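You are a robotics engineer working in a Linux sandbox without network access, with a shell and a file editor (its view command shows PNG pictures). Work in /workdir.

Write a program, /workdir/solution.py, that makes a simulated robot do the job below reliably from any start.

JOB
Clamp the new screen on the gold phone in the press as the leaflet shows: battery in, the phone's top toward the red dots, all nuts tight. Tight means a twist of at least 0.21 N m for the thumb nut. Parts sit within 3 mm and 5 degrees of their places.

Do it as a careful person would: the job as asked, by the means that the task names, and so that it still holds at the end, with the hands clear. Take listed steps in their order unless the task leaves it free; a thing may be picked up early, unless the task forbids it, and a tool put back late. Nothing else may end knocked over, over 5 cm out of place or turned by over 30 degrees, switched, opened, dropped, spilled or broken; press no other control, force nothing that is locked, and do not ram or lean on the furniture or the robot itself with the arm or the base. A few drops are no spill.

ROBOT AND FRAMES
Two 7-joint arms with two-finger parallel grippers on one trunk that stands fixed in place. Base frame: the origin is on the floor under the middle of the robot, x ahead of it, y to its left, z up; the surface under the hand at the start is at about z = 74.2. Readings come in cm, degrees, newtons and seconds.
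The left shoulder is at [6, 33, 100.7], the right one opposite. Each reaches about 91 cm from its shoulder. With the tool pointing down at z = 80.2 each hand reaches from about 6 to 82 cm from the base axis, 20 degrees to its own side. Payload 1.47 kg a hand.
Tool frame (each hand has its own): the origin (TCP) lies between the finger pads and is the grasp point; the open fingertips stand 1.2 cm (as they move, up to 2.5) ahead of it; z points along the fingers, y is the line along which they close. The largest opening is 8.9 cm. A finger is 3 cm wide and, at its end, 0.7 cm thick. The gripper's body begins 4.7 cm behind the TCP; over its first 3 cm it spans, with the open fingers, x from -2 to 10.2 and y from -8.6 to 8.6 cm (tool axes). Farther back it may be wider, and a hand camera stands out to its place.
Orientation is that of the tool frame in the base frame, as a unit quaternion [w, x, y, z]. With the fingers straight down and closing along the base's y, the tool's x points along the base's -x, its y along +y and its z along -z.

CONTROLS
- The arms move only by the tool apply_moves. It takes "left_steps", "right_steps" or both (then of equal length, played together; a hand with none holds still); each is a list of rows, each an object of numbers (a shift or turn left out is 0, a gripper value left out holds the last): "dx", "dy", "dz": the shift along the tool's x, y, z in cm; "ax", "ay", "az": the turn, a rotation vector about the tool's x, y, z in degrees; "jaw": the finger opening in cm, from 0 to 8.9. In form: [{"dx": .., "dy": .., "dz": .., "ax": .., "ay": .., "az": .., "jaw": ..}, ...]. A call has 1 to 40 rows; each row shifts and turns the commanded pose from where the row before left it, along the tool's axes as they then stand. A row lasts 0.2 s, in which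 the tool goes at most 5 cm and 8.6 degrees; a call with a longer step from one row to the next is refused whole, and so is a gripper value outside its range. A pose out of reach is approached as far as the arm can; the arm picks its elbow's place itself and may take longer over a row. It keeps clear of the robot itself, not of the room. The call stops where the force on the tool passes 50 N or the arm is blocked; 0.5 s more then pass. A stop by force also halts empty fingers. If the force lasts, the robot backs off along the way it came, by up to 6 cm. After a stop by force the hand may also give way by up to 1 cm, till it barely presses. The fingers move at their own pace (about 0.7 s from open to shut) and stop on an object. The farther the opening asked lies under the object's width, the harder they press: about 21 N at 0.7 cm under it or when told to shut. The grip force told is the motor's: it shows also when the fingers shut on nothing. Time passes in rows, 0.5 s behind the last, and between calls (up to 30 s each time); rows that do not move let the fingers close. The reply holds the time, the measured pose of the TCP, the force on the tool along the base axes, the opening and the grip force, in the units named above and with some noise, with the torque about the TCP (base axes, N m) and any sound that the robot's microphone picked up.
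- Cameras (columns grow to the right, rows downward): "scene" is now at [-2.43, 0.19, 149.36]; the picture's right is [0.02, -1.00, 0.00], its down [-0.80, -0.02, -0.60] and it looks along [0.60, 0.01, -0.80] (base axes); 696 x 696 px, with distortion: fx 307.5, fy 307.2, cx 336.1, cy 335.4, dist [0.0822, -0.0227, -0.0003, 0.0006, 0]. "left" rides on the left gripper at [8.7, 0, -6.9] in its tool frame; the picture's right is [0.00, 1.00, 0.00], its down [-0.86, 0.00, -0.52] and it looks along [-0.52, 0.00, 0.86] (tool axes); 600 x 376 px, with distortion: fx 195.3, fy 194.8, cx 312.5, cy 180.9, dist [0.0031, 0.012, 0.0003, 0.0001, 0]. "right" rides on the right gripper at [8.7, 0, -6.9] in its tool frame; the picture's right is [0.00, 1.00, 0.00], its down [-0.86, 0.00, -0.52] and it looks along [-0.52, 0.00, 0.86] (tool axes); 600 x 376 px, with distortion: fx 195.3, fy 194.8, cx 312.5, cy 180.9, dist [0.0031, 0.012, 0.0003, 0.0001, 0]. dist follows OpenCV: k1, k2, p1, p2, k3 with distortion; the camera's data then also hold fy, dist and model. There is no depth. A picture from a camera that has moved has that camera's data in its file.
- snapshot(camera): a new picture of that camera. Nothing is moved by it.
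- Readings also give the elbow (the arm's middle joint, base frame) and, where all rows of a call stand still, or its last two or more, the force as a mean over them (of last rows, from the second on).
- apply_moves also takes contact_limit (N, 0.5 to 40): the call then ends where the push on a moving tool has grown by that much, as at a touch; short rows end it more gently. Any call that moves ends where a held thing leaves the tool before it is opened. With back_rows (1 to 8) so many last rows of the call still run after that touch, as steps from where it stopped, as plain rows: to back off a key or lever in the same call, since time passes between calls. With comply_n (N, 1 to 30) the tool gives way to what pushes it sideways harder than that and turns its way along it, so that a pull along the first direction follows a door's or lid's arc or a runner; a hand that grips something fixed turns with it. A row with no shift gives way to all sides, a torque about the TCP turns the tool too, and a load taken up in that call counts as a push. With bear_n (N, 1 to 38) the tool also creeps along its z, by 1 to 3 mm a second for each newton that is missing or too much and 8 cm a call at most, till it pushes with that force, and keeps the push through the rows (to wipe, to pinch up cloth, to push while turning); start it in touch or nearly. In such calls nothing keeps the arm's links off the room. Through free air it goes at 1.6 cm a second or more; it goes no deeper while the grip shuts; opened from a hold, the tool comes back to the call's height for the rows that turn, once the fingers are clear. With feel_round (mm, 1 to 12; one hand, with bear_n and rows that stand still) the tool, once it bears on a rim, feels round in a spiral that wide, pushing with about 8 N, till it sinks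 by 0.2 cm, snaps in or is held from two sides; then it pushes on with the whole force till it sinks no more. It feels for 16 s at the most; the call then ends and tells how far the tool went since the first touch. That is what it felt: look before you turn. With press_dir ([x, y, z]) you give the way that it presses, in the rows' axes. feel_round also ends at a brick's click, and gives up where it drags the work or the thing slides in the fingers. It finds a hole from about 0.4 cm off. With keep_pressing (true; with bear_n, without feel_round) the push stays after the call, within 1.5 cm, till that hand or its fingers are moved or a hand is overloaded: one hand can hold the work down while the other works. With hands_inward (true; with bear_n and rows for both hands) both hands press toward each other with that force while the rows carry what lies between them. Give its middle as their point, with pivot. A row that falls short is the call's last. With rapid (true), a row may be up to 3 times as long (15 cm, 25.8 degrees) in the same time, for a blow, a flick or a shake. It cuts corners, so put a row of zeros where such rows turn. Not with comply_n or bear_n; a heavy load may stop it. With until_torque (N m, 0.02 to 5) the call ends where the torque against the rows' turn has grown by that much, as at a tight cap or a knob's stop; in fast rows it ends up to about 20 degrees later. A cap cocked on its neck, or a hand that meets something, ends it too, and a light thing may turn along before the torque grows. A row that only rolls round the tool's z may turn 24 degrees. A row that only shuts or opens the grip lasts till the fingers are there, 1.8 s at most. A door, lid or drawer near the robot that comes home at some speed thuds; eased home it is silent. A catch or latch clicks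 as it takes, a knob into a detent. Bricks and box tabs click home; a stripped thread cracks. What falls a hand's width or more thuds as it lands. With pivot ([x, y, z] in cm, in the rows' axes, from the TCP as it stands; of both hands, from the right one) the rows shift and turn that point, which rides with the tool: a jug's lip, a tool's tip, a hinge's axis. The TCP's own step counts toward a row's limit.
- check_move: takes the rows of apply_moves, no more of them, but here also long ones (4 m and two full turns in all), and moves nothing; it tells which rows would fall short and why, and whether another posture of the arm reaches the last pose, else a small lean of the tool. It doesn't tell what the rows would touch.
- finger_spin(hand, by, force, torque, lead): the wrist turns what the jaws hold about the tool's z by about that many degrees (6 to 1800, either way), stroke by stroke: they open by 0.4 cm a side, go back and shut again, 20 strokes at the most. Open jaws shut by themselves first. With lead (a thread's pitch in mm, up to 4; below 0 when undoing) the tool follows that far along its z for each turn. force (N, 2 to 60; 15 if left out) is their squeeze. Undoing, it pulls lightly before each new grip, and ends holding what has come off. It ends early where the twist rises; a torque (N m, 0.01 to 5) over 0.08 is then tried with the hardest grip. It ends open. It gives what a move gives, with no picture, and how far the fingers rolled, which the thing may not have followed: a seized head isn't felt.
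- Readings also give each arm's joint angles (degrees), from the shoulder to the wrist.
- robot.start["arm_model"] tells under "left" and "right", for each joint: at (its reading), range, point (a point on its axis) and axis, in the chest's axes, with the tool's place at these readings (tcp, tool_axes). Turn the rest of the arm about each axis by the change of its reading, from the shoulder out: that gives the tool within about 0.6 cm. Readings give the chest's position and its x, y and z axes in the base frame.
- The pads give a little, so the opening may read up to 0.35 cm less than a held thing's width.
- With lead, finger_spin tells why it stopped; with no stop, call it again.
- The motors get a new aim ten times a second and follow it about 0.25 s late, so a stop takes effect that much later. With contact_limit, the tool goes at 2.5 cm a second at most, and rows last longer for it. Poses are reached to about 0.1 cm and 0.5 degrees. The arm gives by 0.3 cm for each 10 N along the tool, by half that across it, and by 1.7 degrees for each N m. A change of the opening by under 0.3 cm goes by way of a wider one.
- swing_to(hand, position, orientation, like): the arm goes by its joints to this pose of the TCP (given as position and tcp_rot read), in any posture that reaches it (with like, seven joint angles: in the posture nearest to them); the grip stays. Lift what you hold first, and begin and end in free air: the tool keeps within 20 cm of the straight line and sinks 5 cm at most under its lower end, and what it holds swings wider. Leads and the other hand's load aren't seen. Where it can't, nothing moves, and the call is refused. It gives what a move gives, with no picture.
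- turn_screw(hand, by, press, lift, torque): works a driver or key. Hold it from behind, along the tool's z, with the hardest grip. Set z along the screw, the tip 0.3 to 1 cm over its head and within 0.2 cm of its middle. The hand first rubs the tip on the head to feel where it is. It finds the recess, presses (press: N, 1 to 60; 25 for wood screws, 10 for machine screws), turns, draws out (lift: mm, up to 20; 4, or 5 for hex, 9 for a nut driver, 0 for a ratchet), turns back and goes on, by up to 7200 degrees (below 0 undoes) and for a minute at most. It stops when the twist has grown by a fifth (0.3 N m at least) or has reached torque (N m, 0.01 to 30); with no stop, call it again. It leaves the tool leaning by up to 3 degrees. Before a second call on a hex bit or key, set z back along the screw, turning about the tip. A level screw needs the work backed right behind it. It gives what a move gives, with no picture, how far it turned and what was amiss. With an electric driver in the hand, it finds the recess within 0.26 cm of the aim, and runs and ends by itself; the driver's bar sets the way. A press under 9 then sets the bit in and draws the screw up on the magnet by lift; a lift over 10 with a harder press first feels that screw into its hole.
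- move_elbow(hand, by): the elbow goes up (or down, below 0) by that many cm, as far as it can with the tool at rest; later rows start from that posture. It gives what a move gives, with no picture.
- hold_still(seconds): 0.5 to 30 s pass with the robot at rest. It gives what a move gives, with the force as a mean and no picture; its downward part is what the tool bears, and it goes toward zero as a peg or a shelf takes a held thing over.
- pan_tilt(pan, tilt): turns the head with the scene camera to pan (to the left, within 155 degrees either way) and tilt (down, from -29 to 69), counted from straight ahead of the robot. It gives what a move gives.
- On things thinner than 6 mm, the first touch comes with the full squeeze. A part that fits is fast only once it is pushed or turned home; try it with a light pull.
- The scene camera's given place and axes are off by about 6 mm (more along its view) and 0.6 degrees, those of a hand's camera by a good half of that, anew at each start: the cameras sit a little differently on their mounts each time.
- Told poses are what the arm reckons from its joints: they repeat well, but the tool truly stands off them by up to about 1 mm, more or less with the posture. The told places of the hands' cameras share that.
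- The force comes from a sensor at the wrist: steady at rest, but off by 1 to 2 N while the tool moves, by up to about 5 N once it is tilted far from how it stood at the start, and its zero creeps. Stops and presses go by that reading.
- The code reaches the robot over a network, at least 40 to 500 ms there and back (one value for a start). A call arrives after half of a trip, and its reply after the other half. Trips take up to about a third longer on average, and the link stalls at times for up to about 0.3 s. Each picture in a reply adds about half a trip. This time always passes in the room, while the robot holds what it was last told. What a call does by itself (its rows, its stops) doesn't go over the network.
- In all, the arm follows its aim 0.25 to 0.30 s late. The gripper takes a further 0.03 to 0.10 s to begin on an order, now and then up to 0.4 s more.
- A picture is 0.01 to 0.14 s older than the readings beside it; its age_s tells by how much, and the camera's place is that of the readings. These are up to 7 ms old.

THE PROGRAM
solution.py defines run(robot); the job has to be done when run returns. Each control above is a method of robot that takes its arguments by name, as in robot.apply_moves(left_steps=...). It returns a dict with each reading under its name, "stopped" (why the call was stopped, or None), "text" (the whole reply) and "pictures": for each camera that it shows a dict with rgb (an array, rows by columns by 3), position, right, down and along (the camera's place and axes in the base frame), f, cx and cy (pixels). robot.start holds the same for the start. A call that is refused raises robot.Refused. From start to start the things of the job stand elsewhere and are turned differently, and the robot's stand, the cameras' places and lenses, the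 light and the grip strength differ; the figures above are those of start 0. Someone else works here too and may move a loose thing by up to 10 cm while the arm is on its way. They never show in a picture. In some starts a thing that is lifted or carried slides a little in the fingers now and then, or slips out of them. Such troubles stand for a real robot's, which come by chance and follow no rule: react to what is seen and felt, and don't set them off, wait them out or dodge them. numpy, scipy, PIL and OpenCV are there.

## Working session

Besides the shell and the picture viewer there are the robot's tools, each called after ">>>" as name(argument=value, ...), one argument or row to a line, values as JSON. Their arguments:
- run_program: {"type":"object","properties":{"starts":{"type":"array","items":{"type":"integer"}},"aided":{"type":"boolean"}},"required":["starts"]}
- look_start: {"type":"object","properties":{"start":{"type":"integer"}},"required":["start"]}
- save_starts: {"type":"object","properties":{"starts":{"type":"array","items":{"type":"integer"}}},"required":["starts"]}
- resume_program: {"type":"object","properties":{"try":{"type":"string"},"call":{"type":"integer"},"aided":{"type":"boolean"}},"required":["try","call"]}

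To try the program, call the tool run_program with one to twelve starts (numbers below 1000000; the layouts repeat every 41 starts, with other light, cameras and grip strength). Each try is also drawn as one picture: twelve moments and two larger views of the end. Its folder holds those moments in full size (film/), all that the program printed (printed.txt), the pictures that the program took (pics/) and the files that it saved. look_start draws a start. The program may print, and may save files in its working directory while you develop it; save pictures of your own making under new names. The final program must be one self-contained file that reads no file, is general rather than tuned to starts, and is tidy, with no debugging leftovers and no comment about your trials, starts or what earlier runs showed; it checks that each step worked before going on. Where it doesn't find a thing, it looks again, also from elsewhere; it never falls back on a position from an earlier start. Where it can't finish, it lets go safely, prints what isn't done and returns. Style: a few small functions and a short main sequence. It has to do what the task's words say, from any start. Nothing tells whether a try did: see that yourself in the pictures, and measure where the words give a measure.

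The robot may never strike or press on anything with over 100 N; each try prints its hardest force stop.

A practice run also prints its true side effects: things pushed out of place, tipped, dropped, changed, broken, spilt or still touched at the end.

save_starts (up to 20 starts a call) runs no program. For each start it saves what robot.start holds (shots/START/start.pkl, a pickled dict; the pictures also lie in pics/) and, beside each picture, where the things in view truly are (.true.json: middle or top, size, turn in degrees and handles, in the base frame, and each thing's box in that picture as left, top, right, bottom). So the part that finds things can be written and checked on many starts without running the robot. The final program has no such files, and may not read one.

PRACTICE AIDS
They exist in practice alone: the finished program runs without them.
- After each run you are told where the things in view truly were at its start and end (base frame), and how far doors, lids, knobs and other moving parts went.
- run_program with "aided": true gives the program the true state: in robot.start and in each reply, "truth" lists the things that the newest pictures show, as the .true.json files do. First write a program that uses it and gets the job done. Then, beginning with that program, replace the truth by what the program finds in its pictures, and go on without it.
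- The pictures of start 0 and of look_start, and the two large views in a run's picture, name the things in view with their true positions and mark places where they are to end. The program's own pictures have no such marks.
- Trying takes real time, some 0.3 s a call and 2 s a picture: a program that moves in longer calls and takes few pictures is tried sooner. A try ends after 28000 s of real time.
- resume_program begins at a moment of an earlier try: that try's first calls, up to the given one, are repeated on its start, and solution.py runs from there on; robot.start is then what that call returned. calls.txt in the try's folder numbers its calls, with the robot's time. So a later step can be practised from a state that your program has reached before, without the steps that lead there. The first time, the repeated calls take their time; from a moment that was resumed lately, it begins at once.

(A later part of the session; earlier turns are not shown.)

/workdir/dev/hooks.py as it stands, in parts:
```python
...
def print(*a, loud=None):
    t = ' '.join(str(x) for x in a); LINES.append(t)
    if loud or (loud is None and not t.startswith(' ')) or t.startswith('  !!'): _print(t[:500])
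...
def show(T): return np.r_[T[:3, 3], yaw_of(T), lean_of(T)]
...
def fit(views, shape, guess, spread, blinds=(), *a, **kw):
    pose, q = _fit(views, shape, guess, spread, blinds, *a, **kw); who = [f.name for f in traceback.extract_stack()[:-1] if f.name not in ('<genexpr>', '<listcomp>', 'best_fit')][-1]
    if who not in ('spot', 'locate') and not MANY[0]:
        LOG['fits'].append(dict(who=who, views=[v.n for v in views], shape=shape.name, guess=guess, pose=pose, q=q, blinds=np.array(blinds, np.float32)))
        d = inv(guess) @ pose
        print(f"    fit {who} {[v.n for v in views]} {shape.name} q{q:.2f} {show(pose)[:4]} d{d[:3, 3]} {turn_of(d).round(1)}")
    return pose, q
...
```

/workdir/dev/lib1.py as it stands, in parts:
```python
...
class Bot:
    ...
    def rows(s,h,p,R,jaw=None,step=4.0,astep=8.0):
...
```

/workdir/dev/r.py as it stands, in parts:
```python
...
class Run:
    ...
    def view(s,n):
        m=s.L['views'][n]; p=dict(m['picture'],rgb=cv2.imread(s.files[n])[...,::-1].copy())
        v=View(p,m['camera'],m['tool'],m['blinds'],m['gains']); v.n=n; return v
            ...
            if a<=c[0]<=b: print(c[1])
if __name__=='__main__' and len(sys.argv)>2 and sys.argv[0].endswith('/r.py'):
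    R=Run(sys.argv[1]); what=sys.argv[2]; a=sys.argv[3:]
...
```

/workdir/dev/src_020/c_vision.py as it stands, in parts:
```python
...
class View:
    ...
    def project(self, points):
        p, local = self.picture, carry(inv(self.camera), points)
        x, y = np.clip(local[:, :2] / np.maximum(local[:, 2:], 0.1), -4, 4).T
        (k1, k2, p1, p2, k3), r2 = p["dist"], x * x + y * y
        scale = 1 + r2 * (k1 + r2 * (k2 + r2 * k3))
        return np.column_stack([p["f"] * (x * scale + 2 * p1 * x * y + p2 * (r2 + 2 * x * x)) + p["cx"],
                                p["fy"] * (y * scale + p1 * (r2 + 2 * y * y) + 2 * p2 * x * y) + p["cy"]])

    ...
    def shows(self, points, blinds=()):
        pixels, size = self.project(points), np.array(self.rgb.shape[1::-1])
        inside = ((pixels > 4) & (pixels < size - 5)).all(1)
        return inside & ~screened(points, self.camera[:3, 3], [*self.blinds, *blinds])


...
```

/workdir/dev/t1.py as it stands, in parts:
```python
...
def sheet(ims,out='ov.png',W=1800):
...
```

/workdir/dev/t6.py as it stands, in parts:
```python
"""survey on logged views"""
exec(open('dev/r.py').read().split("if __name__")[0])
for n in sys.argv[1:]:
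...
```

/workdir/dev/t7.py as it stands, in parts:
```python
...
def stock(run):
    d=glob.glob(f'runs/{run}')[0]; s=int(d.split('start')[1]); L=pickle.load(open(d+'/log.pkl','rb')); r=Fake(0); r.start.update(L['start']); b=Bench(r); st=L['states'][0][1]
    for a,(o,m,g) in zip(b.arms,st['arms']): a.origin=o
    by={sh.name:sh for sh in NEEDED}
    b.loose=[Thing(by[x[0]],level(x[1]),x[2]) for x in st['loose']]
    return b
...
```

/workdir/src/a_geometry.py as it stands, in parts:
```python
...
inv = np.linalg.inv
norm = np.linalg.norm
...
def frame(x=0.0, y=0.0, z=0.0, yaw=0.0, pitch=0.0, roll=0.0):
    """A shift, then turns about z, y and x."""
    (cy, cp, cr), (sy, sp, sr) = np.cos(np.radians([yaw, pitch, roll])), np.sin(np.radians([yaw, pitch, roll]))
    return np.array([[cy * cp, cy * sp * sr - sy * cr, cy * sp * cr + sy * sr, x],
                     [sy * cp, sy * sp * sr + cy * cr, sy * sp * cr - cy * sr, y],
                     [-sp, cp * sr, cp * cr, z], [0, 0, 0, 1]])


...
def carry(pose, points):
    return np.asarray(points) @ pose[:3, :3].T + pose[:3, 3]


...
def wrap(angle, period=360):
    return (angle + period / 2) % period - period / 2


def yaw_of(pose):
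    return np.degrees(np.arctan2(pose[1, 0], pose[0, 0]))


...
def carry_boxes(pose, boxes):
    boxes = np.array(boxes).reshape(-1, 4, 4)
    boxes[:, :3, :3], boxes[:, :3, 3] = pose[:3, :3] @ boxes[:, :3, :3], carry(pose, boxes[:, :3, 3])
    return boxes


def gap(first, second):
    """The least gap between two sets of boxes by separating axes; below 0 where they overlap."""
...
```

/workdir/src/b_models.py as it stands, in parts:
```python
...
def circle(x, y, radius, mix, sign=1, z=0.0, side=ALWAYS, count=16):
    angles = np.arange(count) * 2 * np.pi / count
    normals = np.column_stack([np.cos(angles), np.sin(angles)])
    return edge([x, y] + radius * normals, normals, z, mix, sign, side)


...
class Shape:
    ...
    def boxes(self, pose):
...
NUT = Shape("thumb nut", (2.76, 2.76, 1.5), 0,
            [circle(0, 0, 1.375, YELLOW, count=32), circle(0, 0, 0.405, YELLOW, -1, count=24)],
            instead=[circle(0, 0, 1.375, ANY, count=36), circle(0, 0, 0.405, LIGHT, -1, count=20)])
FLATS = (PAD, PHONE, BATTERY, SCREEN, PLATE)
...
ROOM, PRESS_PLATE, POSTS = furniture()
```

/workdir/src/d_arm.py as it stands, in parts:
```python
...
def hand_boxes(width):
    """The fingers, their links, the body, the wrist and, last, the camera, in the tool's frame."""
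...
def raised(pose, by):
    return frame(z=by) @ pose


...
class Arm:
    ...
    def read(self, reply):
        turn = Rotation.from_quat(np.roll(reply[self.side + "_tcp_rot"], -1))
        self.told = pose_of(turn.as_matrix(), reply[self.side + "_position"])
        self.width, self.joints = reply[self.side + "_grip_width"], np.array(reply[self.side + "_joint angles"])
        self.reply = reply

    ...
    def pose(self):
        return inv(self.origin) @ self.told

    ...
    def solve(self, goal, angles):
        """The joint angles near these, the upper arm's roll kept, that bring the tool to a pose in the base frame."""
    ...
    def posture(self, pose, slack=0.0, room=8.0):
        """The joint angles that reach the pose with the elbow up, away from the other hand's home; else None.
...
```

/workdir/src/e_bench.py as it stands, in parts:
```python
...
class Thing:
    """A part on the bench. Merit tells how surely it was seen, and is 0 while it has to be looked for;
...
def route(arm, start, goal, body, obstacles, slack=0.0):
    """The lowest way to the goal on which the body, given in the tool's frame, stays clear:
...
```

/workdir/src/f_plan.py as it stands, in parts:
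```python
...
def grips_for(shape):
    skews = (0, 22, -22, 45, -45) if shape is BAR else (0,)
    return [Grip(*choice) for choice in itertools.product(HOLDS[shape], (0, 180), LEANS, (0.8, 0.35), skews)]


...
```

View /workdir/ov.png

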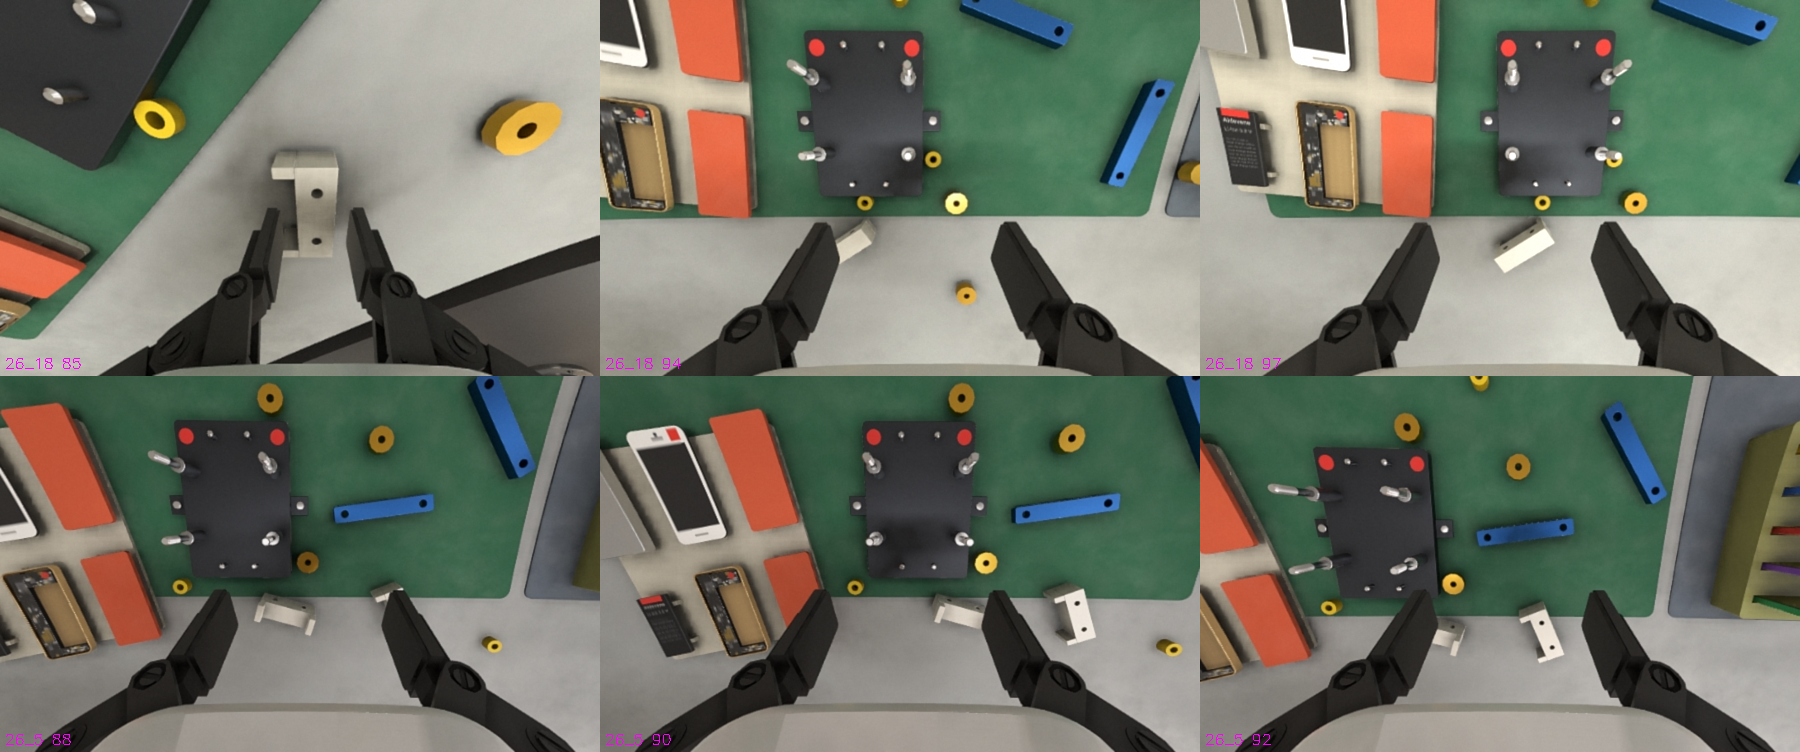

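```bash
cd /workdir && python - <<'E'
exec(open('dev/r.py').read().split("if __name__")[0])
ims=[]
for r,P in (('26_18',(-15.6,3.4,.4)),('26_5',(-14.1,-5.8,.4))):
    R=Run(r); c=[]
    for n in sorted(R.L['views']):
        if not 86<n<200: continue
        v=R.view(n); p=np.array([P]); 
        if v.shows(p)[0] and norm(v.camera[:3,3]-p)<30: c.append((n,v))
    for n,v in c[:10]:
        u,w=v.project(np.array([P]))[0].astype(int); s=int(195*5.5/norm(v.camera[:3,3]-P))+6
        im=cv2.getRectSubPix(np.clip(v.rgb,0,255).astype(np.uint8)[...,::-1].copy(),(2*s,2*s),(float(u),float(w)))
        im=cv2.resize(im,(356,356),interpolation=cv2.INTER_CUBIC); cv2.putText(im,f'{r} {n} {(v.camera[:3,3]-P).round(0)}',(4,14),0,.5,(255,0,255)); ims.append(im)
sheet(ims)
E
```

```text
(no output)
```

View /workdir/ov.png

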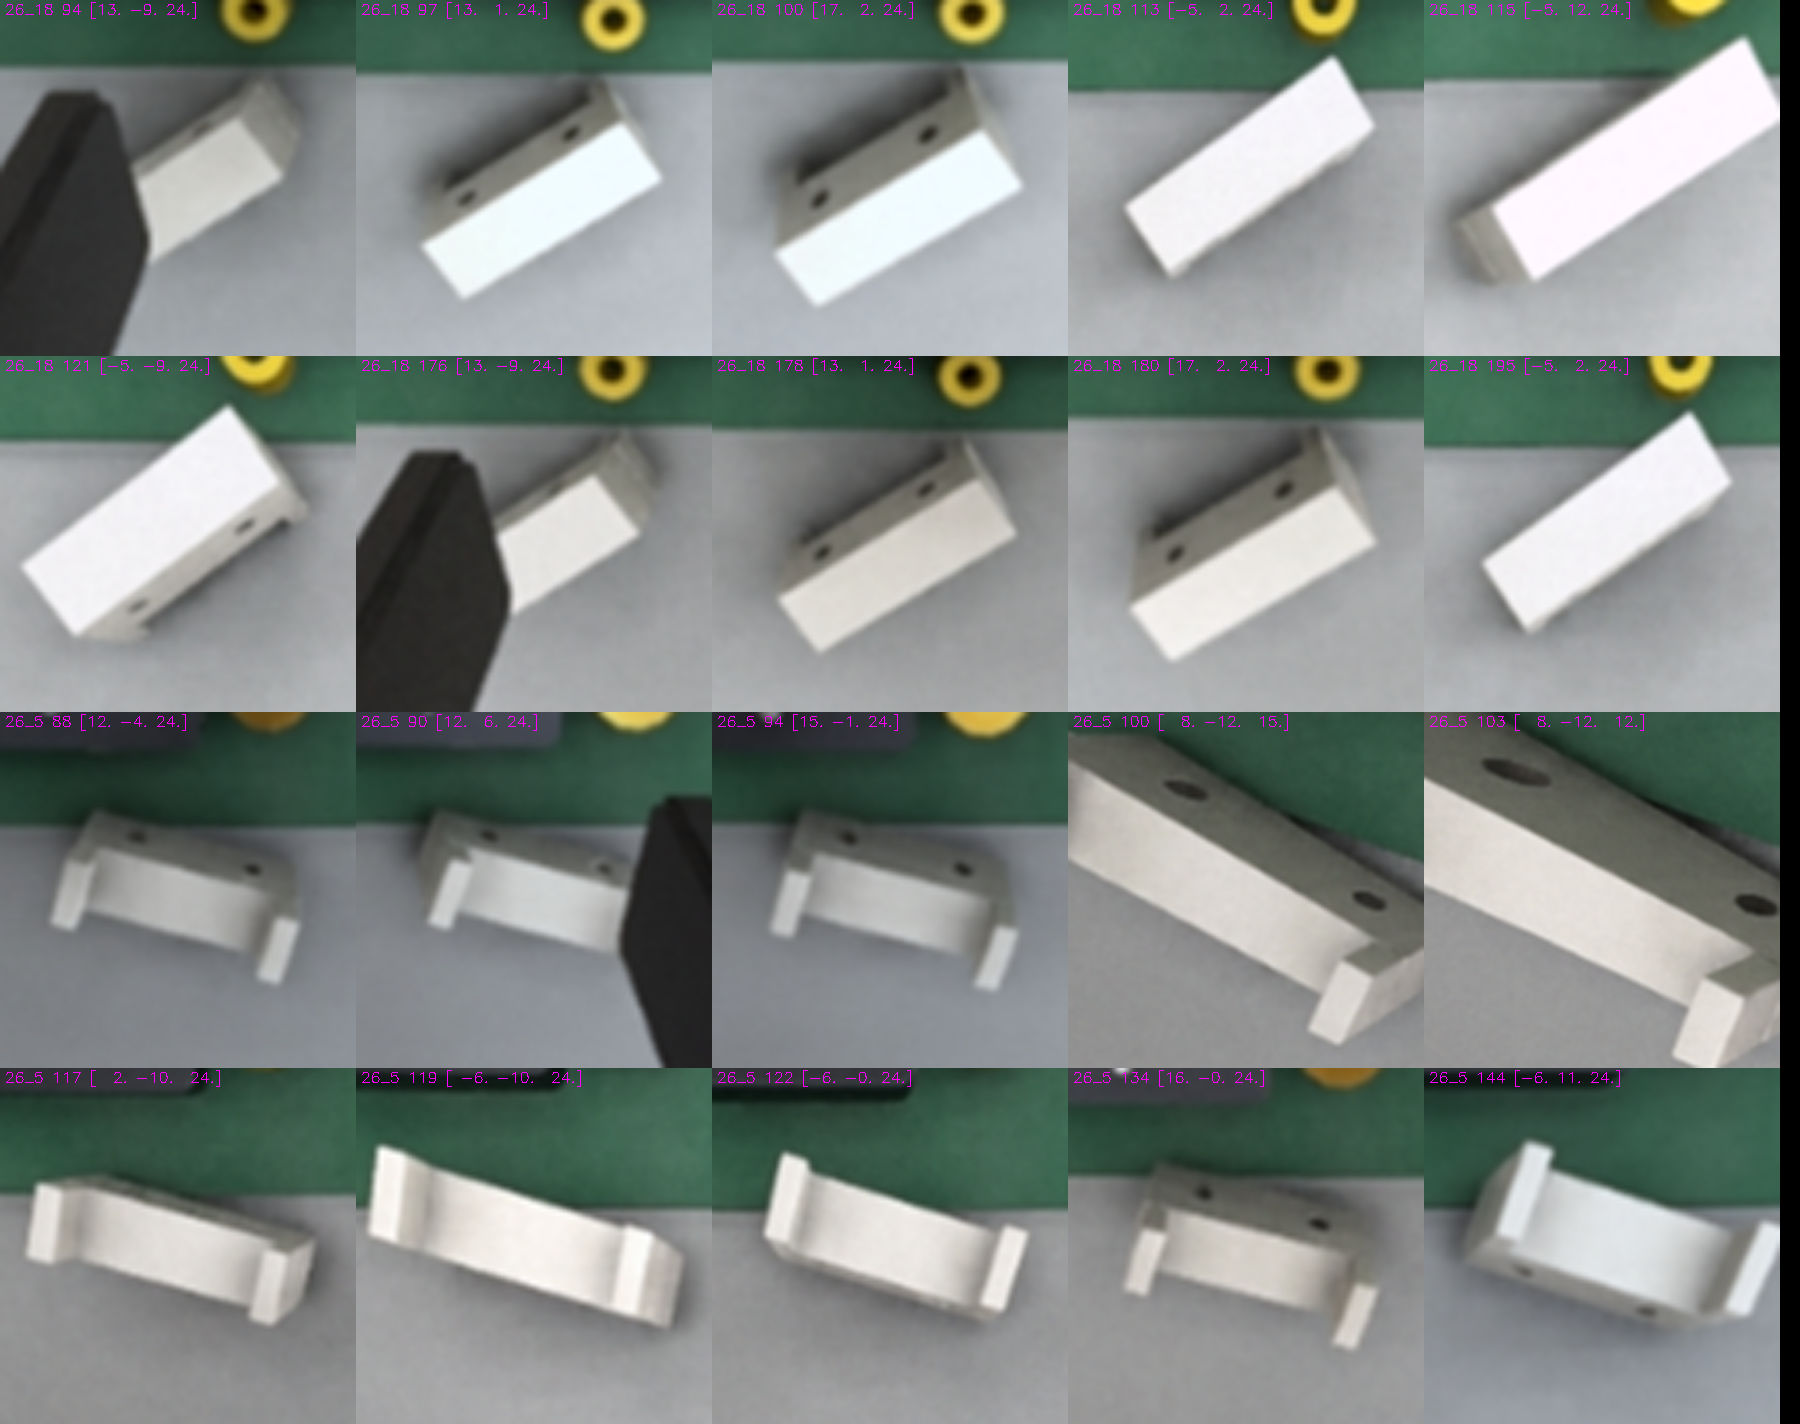

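```bash
cd /workdir && awk '/== step 4/,/#222/' runs/026_start14/log.txt | grep -v "best locate\|swing_to\|fit press_in" | cut -c1-190 | head -60; python - <<'E'
exec(open('dev/r.py').read().split("if __name__")[0])
R=Run('26_14'); ims=[]; P=np.array([-.5,0,1.])
for n in sorted(R.L['views']):
    if 165<n<230:
        v=R.view(n)
        if not v.shows(P[None])[0] and n>200: continue
        u,w=v.project(P[None])[0].astype(int); s=int(195*7/norm(v.camera[:3,3]-P))
        if not(0<u<600 and 0<w<376): continue
        im=cv2.getRectSubPix(v.picture['rgb'][...,::-1].copy(),(2*s,2*s),(float(u),float(w)))
        im=cv2.resize(im,(448,448),interpolation=cv2.INTER_CUBIC); cv2.putText(im,f'{n} {R.L["views"][n]["who"]}',(4,14),0,.5,(255,0,255)); ims.append(im)
sheet(ims[-8:])
E
```

```text
 == step 4 battery call 180 t 283/204 real 346
  plan battery [-6.32 36.51  0.47 -4.77] left yaw 0 tilt 0 open 4.95 -> [-0.56 -0.91  1.    0.04] True
    #181 t284 l take/jaw [ 0.04 -0.11  7.41  0.43  2.75] w4.92 g0.0 F[-0.7, -0.5, 0.0] T[0.07, -0.11, 0.0]
    #182 t288 l take/travel/follow [-6.33 36.42  9.51 -4.72  0.26] w4.92 g0.0 F[-0.4, -0.1, 0.1] T[0.01, -0.05, 0.01]
    #183 t289 l take/travel/follow [-6.33 36.45  7.42 -4.61  0.23] w4.92 g0.1 F[0.1, -0.5, 0.2] T[0.07, 0.0, 0.0]
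    best find_again [184] battery q1.00 [-6.29 36.63  0.41 -5.62  1.11] d[ 0.02  0.12 -0.06] [-0.1 -1.1 -0.9]
    #185 t290 l align/move/follow [-6.39 36.68  7.27 -5.07  0.23] w4.92 g0.1 F[-0.5, 0.3, 0.0] T[-0.04, -0.08, 0.01]
    #186 t292 l take/lower [-6.37 36.69  3.38 -5.07  0.34] w4.92 g0.1 F[-0.5, -0.2, 0.0] T[0.03, -0.08, 0.01]
    best find_again [184, 187] battery q0.99 [-6.29 36.64  0.36 -5.57  0.44] d[-0.    0.01 -0.05] [ 0.  -0.4  0. ]
    #188 t293 l align/move/follow [-6.28 36.68  3.3  -5.64  0.23] w4.92 g0.0 F[-0.5, -0.1, 0.3] T[0.01, -0.08, 0.0]
    #189 t295 l take/lower [-6.28 36.67  2.22 -5.64  0.23] w4.92 g0.1 F[-0.4, -0.2, 0.3] T[0.03, -0.06, 0.0]
    #190 t297 l take/jaw [-6.26 36.68  2.25 -5.64  0.23] w3.4 g25.2 F[-0.3, 0.0, 0.2] T[-0.02, -0.06, 0.01]
    #191 t298 l take/move/follow [-6.32 36.66  4.29 -5.64  0.23] w3.4 g24.5 F[-0.5, -0.4, -0.3] T[0.06, -0.07, 0.0]
  took 3.4 [-0.02  0.    1.88]
    #192 t303 l insert/travel/follow [-0.48 -0.89  9.44  0.09  0.46] w3.4 g24.5 F[-0.7, 0.0, -0.4] T[0.0, -0.1, -0.01]
    #194 t305 l insert/travel/follow [-0.49 -0.9   4.61  0.09  0.32] w3.4 g24.8 F[0.0, -0.6, 0.6] T[0.08, 0.0, 0.01]
    fit in_hand [195] battery q0.89 [-0.45 -0.88  2.79  0.05] d[0.06 0.03 0.06] [-0.1 -0.4 -0. ]
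    #196 t306 l align/move/follow [-0.63 -0.9   3.89  0.09  0.47] w3.4 g24.7 F[-0.4, -0.1, -0.1] T[0.02, -0.04, 0.01]
    #197 t307 l align/move/follow [-0.52 -0.87  4.03  0.09  0.36] w3.4 g24.4 F[-0.7, -0.2, 0.2] T[0.02, -0.1, 0.01]
    #198 t309 l insert/drop_in/lower [-0.5  -0.87  3.6   0.09  0.36] w3.4 g24.6 F[-0.4, -0.1, 0.8] T[-0.01, -0.08, 0.01] STOP row 8 (left hand): touch
  inserted [-0.5  -0.87  3.6   0.09  0.36]
    #199 t310 l let_go/jaw [-0.51 -0.87  3.59  0.09  0.36] w4.21 g0.0 F[-0.4, -0.1, 0.2] T[0.01, -0.06, 0.0]
    #200 t312 l let_go/move/follow [-0.52 -0.85  5.15  0.09  0.36] w4.21 g0.0 F[-0.3, -0.3, 0.1] T[0.06, -0.05, 0.0]
    #201 t313 l bed_in/hand_over/jaw [-0.5  -0.93  5.16  0.09  0.36] w0.0 g19.5 F[-0.2, -0.7, 0.2] T[0.09, -0.04, 0.0]
    #202 t314 l align/move/follow [-0.49 -0.87  4.7   0.09  0.36] w0.0 g20.4 F[-0.6, -0.2, 0.6] T[0.03, -0.09, 0.0]
    #203 t315 l align/move/follow [-0.67 -0.93  4.53  0.09  0.36] w0.0 g20.2 F[-0.2, 0.0, 0.2] T[0.0, -0.02, 0.0]
    #204 t315 l align/move/follow [-0.54 -0.9   4.66  0.09  0.36] w0.0 g20.9 F[-0.6, -0.3, 0.5] T[0.04, -0.09, 0.01]
    #205 t318 l bed_in/lower [-0.54 -0.93  3.74  0.09  0.36] w0.0 g20.5 F[-0.9, -0.6, 0.7] T[0.08, -0.11, 0.0] STOP row 9 (left hand): touch
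    #206 t335 l bed_in/bear [-0.61 -0.84  3.69 -1.4   0.34] w0.0 g20.7 F[-2.5, -2.0, 6.5] T[0.03, -0.12, 0.0]
       {'t': 335.1, 'the left tool went since the first touch': [-0.13, 0.12, -0.03]}
    #207 t336 l rise_to/move/follow [-0.6  -0.62  4.27 -0.25  0.58] w0.0 g19.6 F[-0.2, -0.5, 0.3] T[0.08, -0.03, 0.0]
    #208 t338 l bed_in/lower [-0.58 -0.62  3.73 -0.37  0.47] w0.0 g20.9 F[-0.3, -0.7, 0.2] T[0.07, -0.09, 0.0] STOP row 4 (left hand): touch
    #209 t355 l bed_in/bear [-0.68 -1.13  3.61  1.12  0.36] w0.0 g20.3 F[-1.1, 0.5, 5.9] T[0.06, -0.15, 0.03]
       {'t': 354.7, 'the left tool went since the first touch': [-0.16, -0.48, -0.1]}
    #210 t356 l rise_to/move/follow [-0.72 -1.08  4.41  1.01  0.47] w0.0 g20.3 F[-0.1, -0.3, 0.0] T[0.04, -0.01, 0.0]
    #211 t358 l bed_in/lower [-0.67 -1.1   3.62  1.01  0.36] w0.0 g20.5 F[-1.0, -0.2, 0.5] T[0.05, -0.13, 0.0] STOP row 8 (left hand): touch
    #212 t359 l rise_to/move/follow [-0.71 -1.07  4.58  1.01  0.46] w0.0 g19.9 F[-0.3, -0.6, -0.2] T[0.09, -0.05, 0.01]
Trying again: the battery is not down in its bay
    #213 t360 l rise_to/move/follow [-0.62 -1.08 10.04  1.01  0.34] w0.0 g20.3 F[-0.5, -0.5, -0.1] T[0.09, -0.07, 0.01]
    #214 t362 l look_for/look_over/jaw [-0.62 -1.08 10.03  1.01  0.34] w8.88 g0.1 F[-0.6, -0.2, -0.1] T[0.03, -0.09, 0.0]
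    #215 t363 l look_over/travel/follow [-4.56 -5.84 14.95  0.22 19.7 ] w8.88 g0.1 F[-0.5, 0.1, -0.4] T[0.01, -0.08, 0.01]
    #217 t365 l look_over/travel/follow [-4.54  4.09 15.09 -0.08 19.7 ] w8.88 g0.0 F[-0.4, -0.5, 0.3] T[0.08, -0.04, 0.02]
    fit ranked [216, 218] battery q0.00 [  0.24   1.89  -0.8  -27.  ] d[0. 0. 0.] [0. 0. 0.]
    fit ranked [216, 218] battery q0.00 [ 0.24 -0.91 -0.8  27.  ] d[-0. -0.  0.] [ 0.  0. -0.]
    fit ranked [216, 218] battery q0.42 [  4.91  -3.06  -0.59 -31.75] d[0.19 0.2  0.21] [ 5.1 -5.6  4.5]
    fit ranked [216, 218] battery q0.92 [-0.45 -0.02  1.18 -0.36] d[ 0.11 -0.11  0.48] [ 8.9  2.4 -0.5]
    fit ranked [216, 218] battery q0.36 [ 5.    2.88  0.75 49.33] d[0.68 0.13 0.05] [-7.3 13.5  2.2]
    fit ranked [216, 218] battery q0.46 [  4.74  -3.58  -0.47 -37.37] d[ 0.72  0.19 -1.17] [21.6  4.2 -2.2]
    fit ranked [216, 218] battery q0.92 [-0.45 -0.02  1.19 -0.42] d[ 0.09  0.3  -1.01] [8.6 2.8 2.4]
    fit ranked [216, 218] battery q0.24 [ 4.34  1.03  1.89 56.99] d[-0.15 -0.23 -0.31] [ -0.  -18.8   2.9]
    fit ranked [216, 218] battery q0.36 [  5.31  -1.99   1.06 -47.71] d[ 0.22  0.18 -1.14] [13.2  3.3  6. ]
    fit ranked [216, 218] battery q0.60 [-0.69 -0.26  4.31 -6.56] d[0.07 0.45 0.61] [-9.8 10.5 -5.6]
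    fit ranked [216, 218] battery q0.16 [ 4.21  0.57  2.72 59.02] d[ 0.16 -0.09 -0.98] [  7.5 -12.8   2.8]
    fit ranked [216, 218] battery q0.30 [ 1.79 -5.14  3.89 58.64] d[ 0.02 -0.41  0.19] [-2.7 -0.6  4.6]
    fit ranked [216, 218] battery q0.49 [-0.72 -0.61  5.62 -4.81] d[0.22 0.32 0.42] [-12.6  15.5  -0.1]
    fit ranked [216, 218] battery q0.26 [ 3.8  -0.59  4.67 65.24] d[-0.26 -0.09 -0.53] [  0.5 -22.3   2.2]
    fit ranked [216, 218] battery q0.24 [  2.91  -2.83   6.73 -48.8 ] d[-0.15 -0.04  1.53] [-27.6   0.4  -3.9]
    fit ranked [216, 218] battery q0.00 [ 9.04 11.89  6.7  60.  ] d[0. 0. 0.] [0. 0. 0.]
    fit ranked [216, 218] battery q0.32 [ 1.13 -5.51  7.27 54.84] d[-0.09 -0.19  0.57] [-31.3   3.2   4.9]
    fit ranked [216, 218] battery q0.26 [  2.83  -2.61   7.33 -54.45] d[-0.09  0.06  0.63] [-23.9  -3.4  -7.3]
```

View /workdir/ov.png

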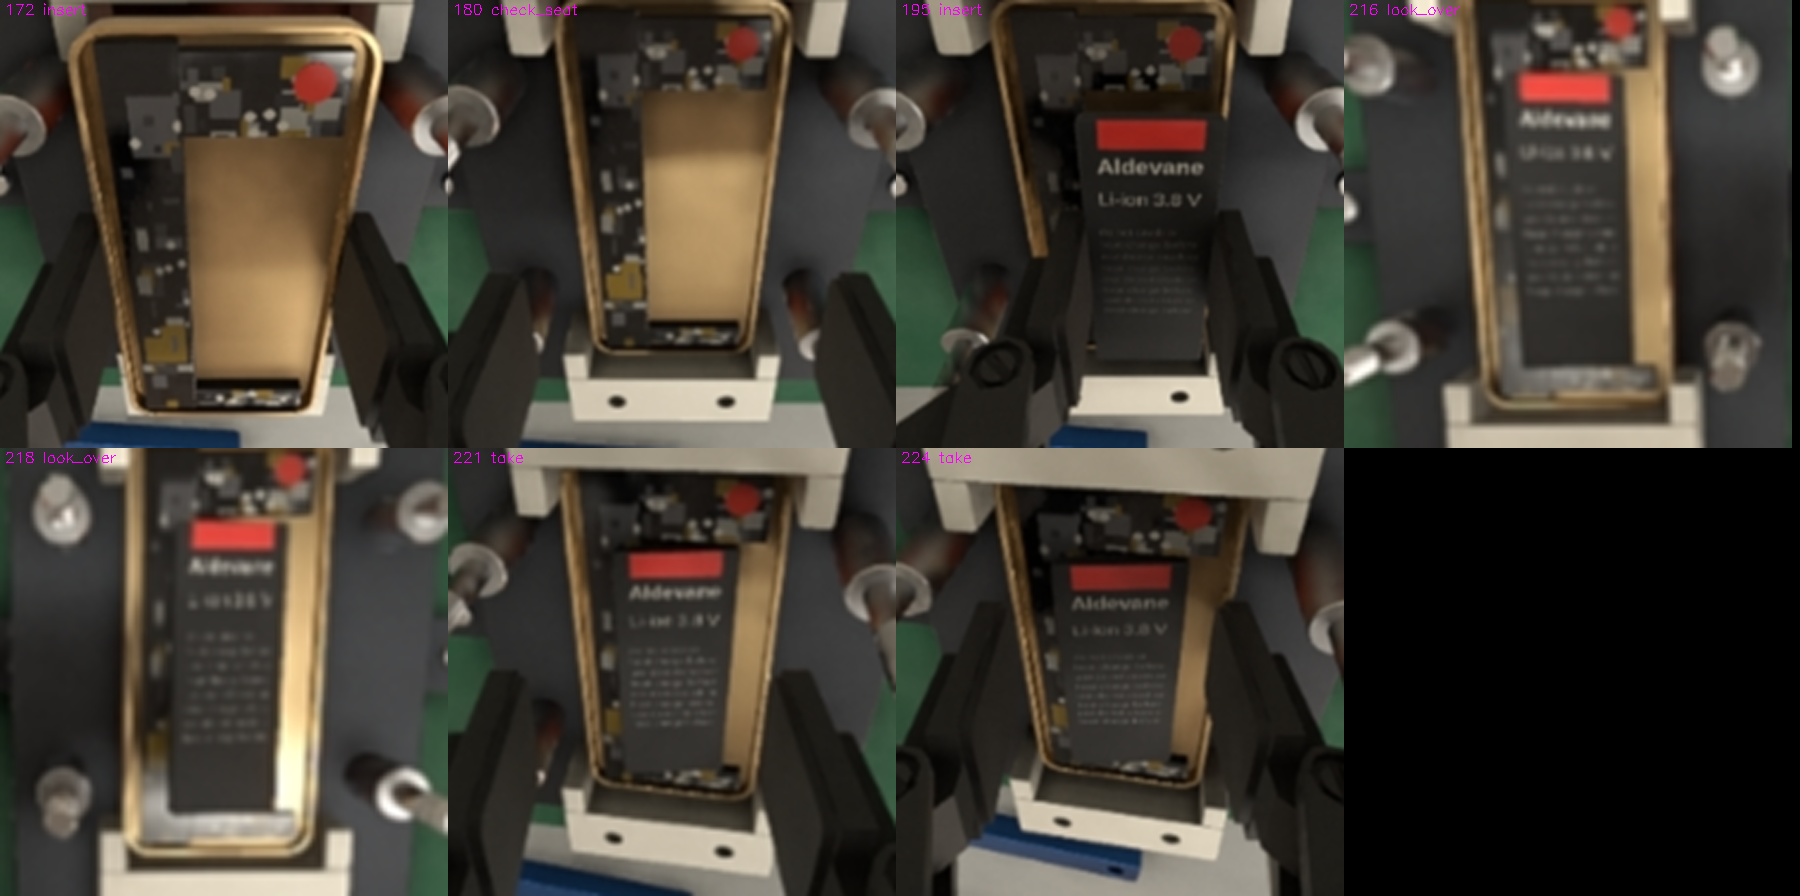

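```bash
cd /workdir && for d in runs/020_* runs/026_*; do echo -n "$(basename $d): "; grep "bed_in/lower\|bed_in/bear" $d/log.txt | head -5 | awk '{ if ($4 ~ /bear/) printf "bear "; else { sub(/.*lower \[ */,""); printf "%s ", $3 } }'; echo; done; sed -i "s/if who not in ('spot', 'locate') and/if who not in ('spot', 'locate', 'ranked') and/" dev/hooks.py; python dev/r.py 26_16 calls 155 182 | grep -v swing_to | cut -c1-150; grep -n "plan phone" runs/026_start16/log.txt
```

```text
020_start0: 3.48 
020_start1: 3.48 
020_start12: 3.47 
020_start15: 3.48 
020_start19: 3.46 
020_start2: 3.74 bear 3.5 
020_start4: 3.48 
020_start5: 3.5 
020_start6: 3.45 
020_start7: 3.48 
020_start8: 3.46 
020_start9: 
026_start10: 3.47 
026_start11: 3.48 
026_start13: 3.49 
026_start14: 3.74 bear 3.73 bear 3.62 
026_start16: 3.47 
026_start17: 3.52 
026_start18: 
026_start19: 3.7 bear 3.48 
026_start2: 3.71 bear 3.47 
026_start3: 3.51 
026_start5: 
026_start9: 3.47 
#155 t328 l insert/travel/follow [-0.14  0.33  9.54 -0.41  0.41] w5.0 g0.0 F[-0.2, -0.1, -0.2] T[0.01, -0.04, 0.01] STOP row 15 (left hand): the held 
#156 t329 l rise_to/move/follow [-0.18  0.35  9.97 -0.29  0.41] w5.0 g0.0 F[-0.2, 0.3, -0.3] T[-0.04, -0.03, 0.01]
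#157 t331 l look_for/look_over/jaw [-0.17  0.34  9.98 -0.29  0.41] w8.88 g0.1 F[-0.1, 0.5, 0.0] T[-0.08, -0.02, 0.0]
#158 t333 l look_over/travel/follow [-4.15 -4.67 15.02 -0.04 20.17] w8.88 g0.0 F[-0.5, 0.0, 0.0] T[0.02, -0.07, 0.0]
#160 t336 l look_over/travel/follow [-4.2   5.38 14.98 -0.04 20.17] w8.88 g0.0 F[-0.5, -0.4, 0.1] T[0.07, -0.09, 0.02]
#162 t342 l take/jaw [-4.19  5.37 14.98 -0.04 20.15] w6.48 g0.0 F[-0.5, 0.0, 0.0] T[0.02, -0.07, 0.0]
#163 t345 l take/travel/follow [ -0.93   0.25   8.6  -13.82  19.01] w6.48 g0.0 F[0.5, 0.9, -0.6] T[-0.12, 0.11, 0.07]
#165 t348 l align/move/follow [ -0.88   0.1    8.77 -13.81  19.95] w6.48 g0.0 F[0.9, 0.9, -0.5] T[-0.12, 0.15, 0.07]
#166 t350 l take/lower [ -0.95   0.12   4.89 -13.81  19.95] w6.48 g0.0 F[0.6, 1.3, 0.2] T[-0.19, 0.08, 0.09]
#168 t352 l align/move/follow [ -0.78   0.26   4.83 -13.81  19.95] w6.48 g0.0 F[0.5, 0.9, -0.3] T[-0.12, 0.08, 0.06]
#169 t353 l align/move/follow [ -0.93   0.18   4.73 -14.08  19.87] w6.48 g0.0 F[0.8, 1.3, -0.8] T[-0.16, 0.15, 0.08]
#170 t355 l align/move/follow [ -0.83   0.14   4.91 -14.1   19.86] w6.48 g0.0 F[0.6, 1.1, -0.3] T[-0.16, 0.1, 0.08]
#171 t357 l take/lower [ -0.79   0.14   3.67 -14.22  19.86] w6.48 g0.1 F[0.6, 1.2, -0.1] T[-0.17, 0.08, 0.09]
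#172 t359 l take/jaw [ -0.77   0.15   3.7  -14.08  19.87] w5.8 g27.4 F[0.9, 1.1, -0.3] T[-0.13, 0.11, 0.08]
#173 t361 l take/move/follow [ -0.8    0.13   5.66 -14.1   19.86] w5.8 g27.5 F[0.6, 1.4, -1.0] T[-0.19, 0.1, 0.09]
#174 t368 l put_down/travel/follow [ -6.06  27.09   9.53 -13.89   9.84] w5.8 g27.2 F[0.3, 0.8, -0.3] T[-0.12, 0.03, 0.03]
#175 t369 l put_down/travel/follow [ -6.15  27.09   4.22 -13.89   9.84] w5.8 g27.4 F[0.3, 0.7, -0.3] T[-0.1, 0.04, 0.04]
#176 t372 l recover/put_down/lower [ -6.14  27.07   2.29 -13.89   9.84] w5.8 g27.6 F[0.3, 0.7, 0.3] T[-0.11, 0.05, 0.04] STOP row 10 (left hand): touc
#177 t374 l put_down/let_go/jaw [ -6.15  27.07   2.29 -13.89   9.84] w6.59 g0.0 F[0.2, 0.6, 0.2] T[-0.08, 0.02, 0.02]
#178 t376 l let_go/move/follow [ -6.12  27.07   4.02 -13.89   9.84] w6.59 g0.1 F[0.1, 0.8, -0.3] T[-0.1, 0.02, 0.02]
#179 t377 l rise_to/move/follow [ -6.16  27.09   9.98 -13.89   9.84] w6.59 g0.1 F[0.1, 0.8, -0.1] T[-0.11, 0.03, 0.04]
#180 t379 l look_for/look_over/jaw [ -6.1   27.09  10.03 -13.89   9.84] w8.88 g0.1 F[0.2, 0.8, 0.0] T[-0.11, 0.04, 0.03]
#181 t382 l look_over/travel/follow [-9.75 21.92 15.09  0.18 19.92] w8.88 g0.1 F[0.3, -0.5, 0.5] T[0.09, 0.04, 0.03]
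174:  plan phone [ -5.85  26.98   0.64 -13.9 ] left yaw 0 tilt 0 open 7.4399999999999995 -> [0.  0.  1.1 0. ] True
270:  plan phone [ -0.92   0.24   2.08 -13.97] left yaw 0 tilt -10 open 6.54 -> [0.  0.  1.1 0. ] True
373:  plan phone [ -5.97  26.93   0.65 -13.81] left yaw 0 tilt 0 open 7.4399999999999995 -> [0.  0.  1.1 0. ] True
```

```bash
cd /workdir && cat > /tmp/a.py <<'E'
exec(open('dev/t7.py').read().split("if __name__=='__main__':\n    for r")[0])
b=stock('026_start16'); print(b.right.origin[:3,3],b.right.shoulder)
for t in b.loose:
    if t.shape not in FLATS: print(t.shape.name,show(t.pose)[:3],end='; ')
th=Thing(NUT,frame(25.04,-23.82,.11)); b.loose=[th]; arm=b.right; ob=b.boxes(th); rows=[]
for g in grips_for(NUT):
    T=th.pose@g.start
    c=min(gap(carry_boxes(raised(T,h),hand_boxes(j)),ob) for h,j in [(0,g.opening),(0,g.width),(2.5,g.opening),(5,g.opening)])
    if c<-1.5: continue
    bearing=arm.bearing(T); A=[arm.solve(arm.origin@raised(T,h),(bearing,30,0,95,0,55,-wrap(yaw_of(T)-bearing))) for h in (0,5)]
    if A[0] is None: continue
    rows.append((round(c,2),g.yaw,g.tilt,round(g.opening,1),A[0].round(0),None if A[1] is None else A[1][[3,5]].round(0),arm.posture(T,.6) is not None,bool(route(arm,raised(T,2),arm.home,hand_boxes(g.opening)+NUT.boxes(inv(g.pose)),ob,.6))))
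print()
for r in sorted(rows,key=lambda r:-r[0])[:25]: print(*r)
E
python /tmp/a.py
```

```text
[63.07  4.54 75.43] [-57.04 -37.54  25.26]
end stop [ -4.19 -14.25   1.01]; rubber buffer [  4.45 -10.69  -0.29]; thumb nut [ 13.5  -16.8    0.21]; end stop [-24.86 -25.12   0.96]; clamp bar [-15.13  -4.5   -0.28]; thumb nut [ -0.3  -22.21   0.22]; clamp bar [ -2.   -37.09  -0.13]; rubber buffer [ -8.1  -20.35  -0.32]; thumb nut [-17.74 -17.01   0.19]; rubber buffer [-4.55 -8.03 -0.32]; rubber buffer [ 15.9  -25.78  -0.3 ]; thumb nut [ 24.94 -23.82   0.19]; 
```

```bash
cd /workdir && python - <<'E'
exec(open('dev/r.py').read().split("if __name__")[0])
R=Run('26_16'); ims=[]
ns=[n for n in sorted(R.L['views']) if 583<n<590]+[n for n in sorted(R.L['views']) if R.L['views'][n]['who']=='look_over'][1:2]
for n in ns:
    v=R.view(n); im=cv2.resize(v.picture['rgb'][...,::-1].copy(),None,fx=1.5,fy=1.5,interpolation=cv2.INTER_CUBIC)
    B=ROOM[1]; 
    c=np.array(list(itertools.product((-1,1),repeat=3)))
    for i,j in itertools.combinations(range(8),2):
        if abs(c[i]-c[j]).sum()==2:
            P=(np.linspace(c[i],c[j],120)*B[3,:3])@B[:3,:3].T+B[:3,3]; P=P[(P[:,2]>-1.5)&(carry(inv(v.camera),P)[:,2]>2)]
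            if len(P):
              for u,w in v.project(P): cv2.circle(im,(int(u*1.5),int(w*1.5)),1,(255,0,255),-1)
    cv2.putText(im,f'{n} {v.camera[:3,3].round(0)}',(4,14),0,.5,(255,0,255)); ims.append(im)
R=Run('20_5'); v=R.view(509); ims.append(cv2.resize(v.picture['rgb'][...,::-1].copy(),None,fx=1.5,fy=1.5))
sheet(ims)
E
```

```text
(no output)
```

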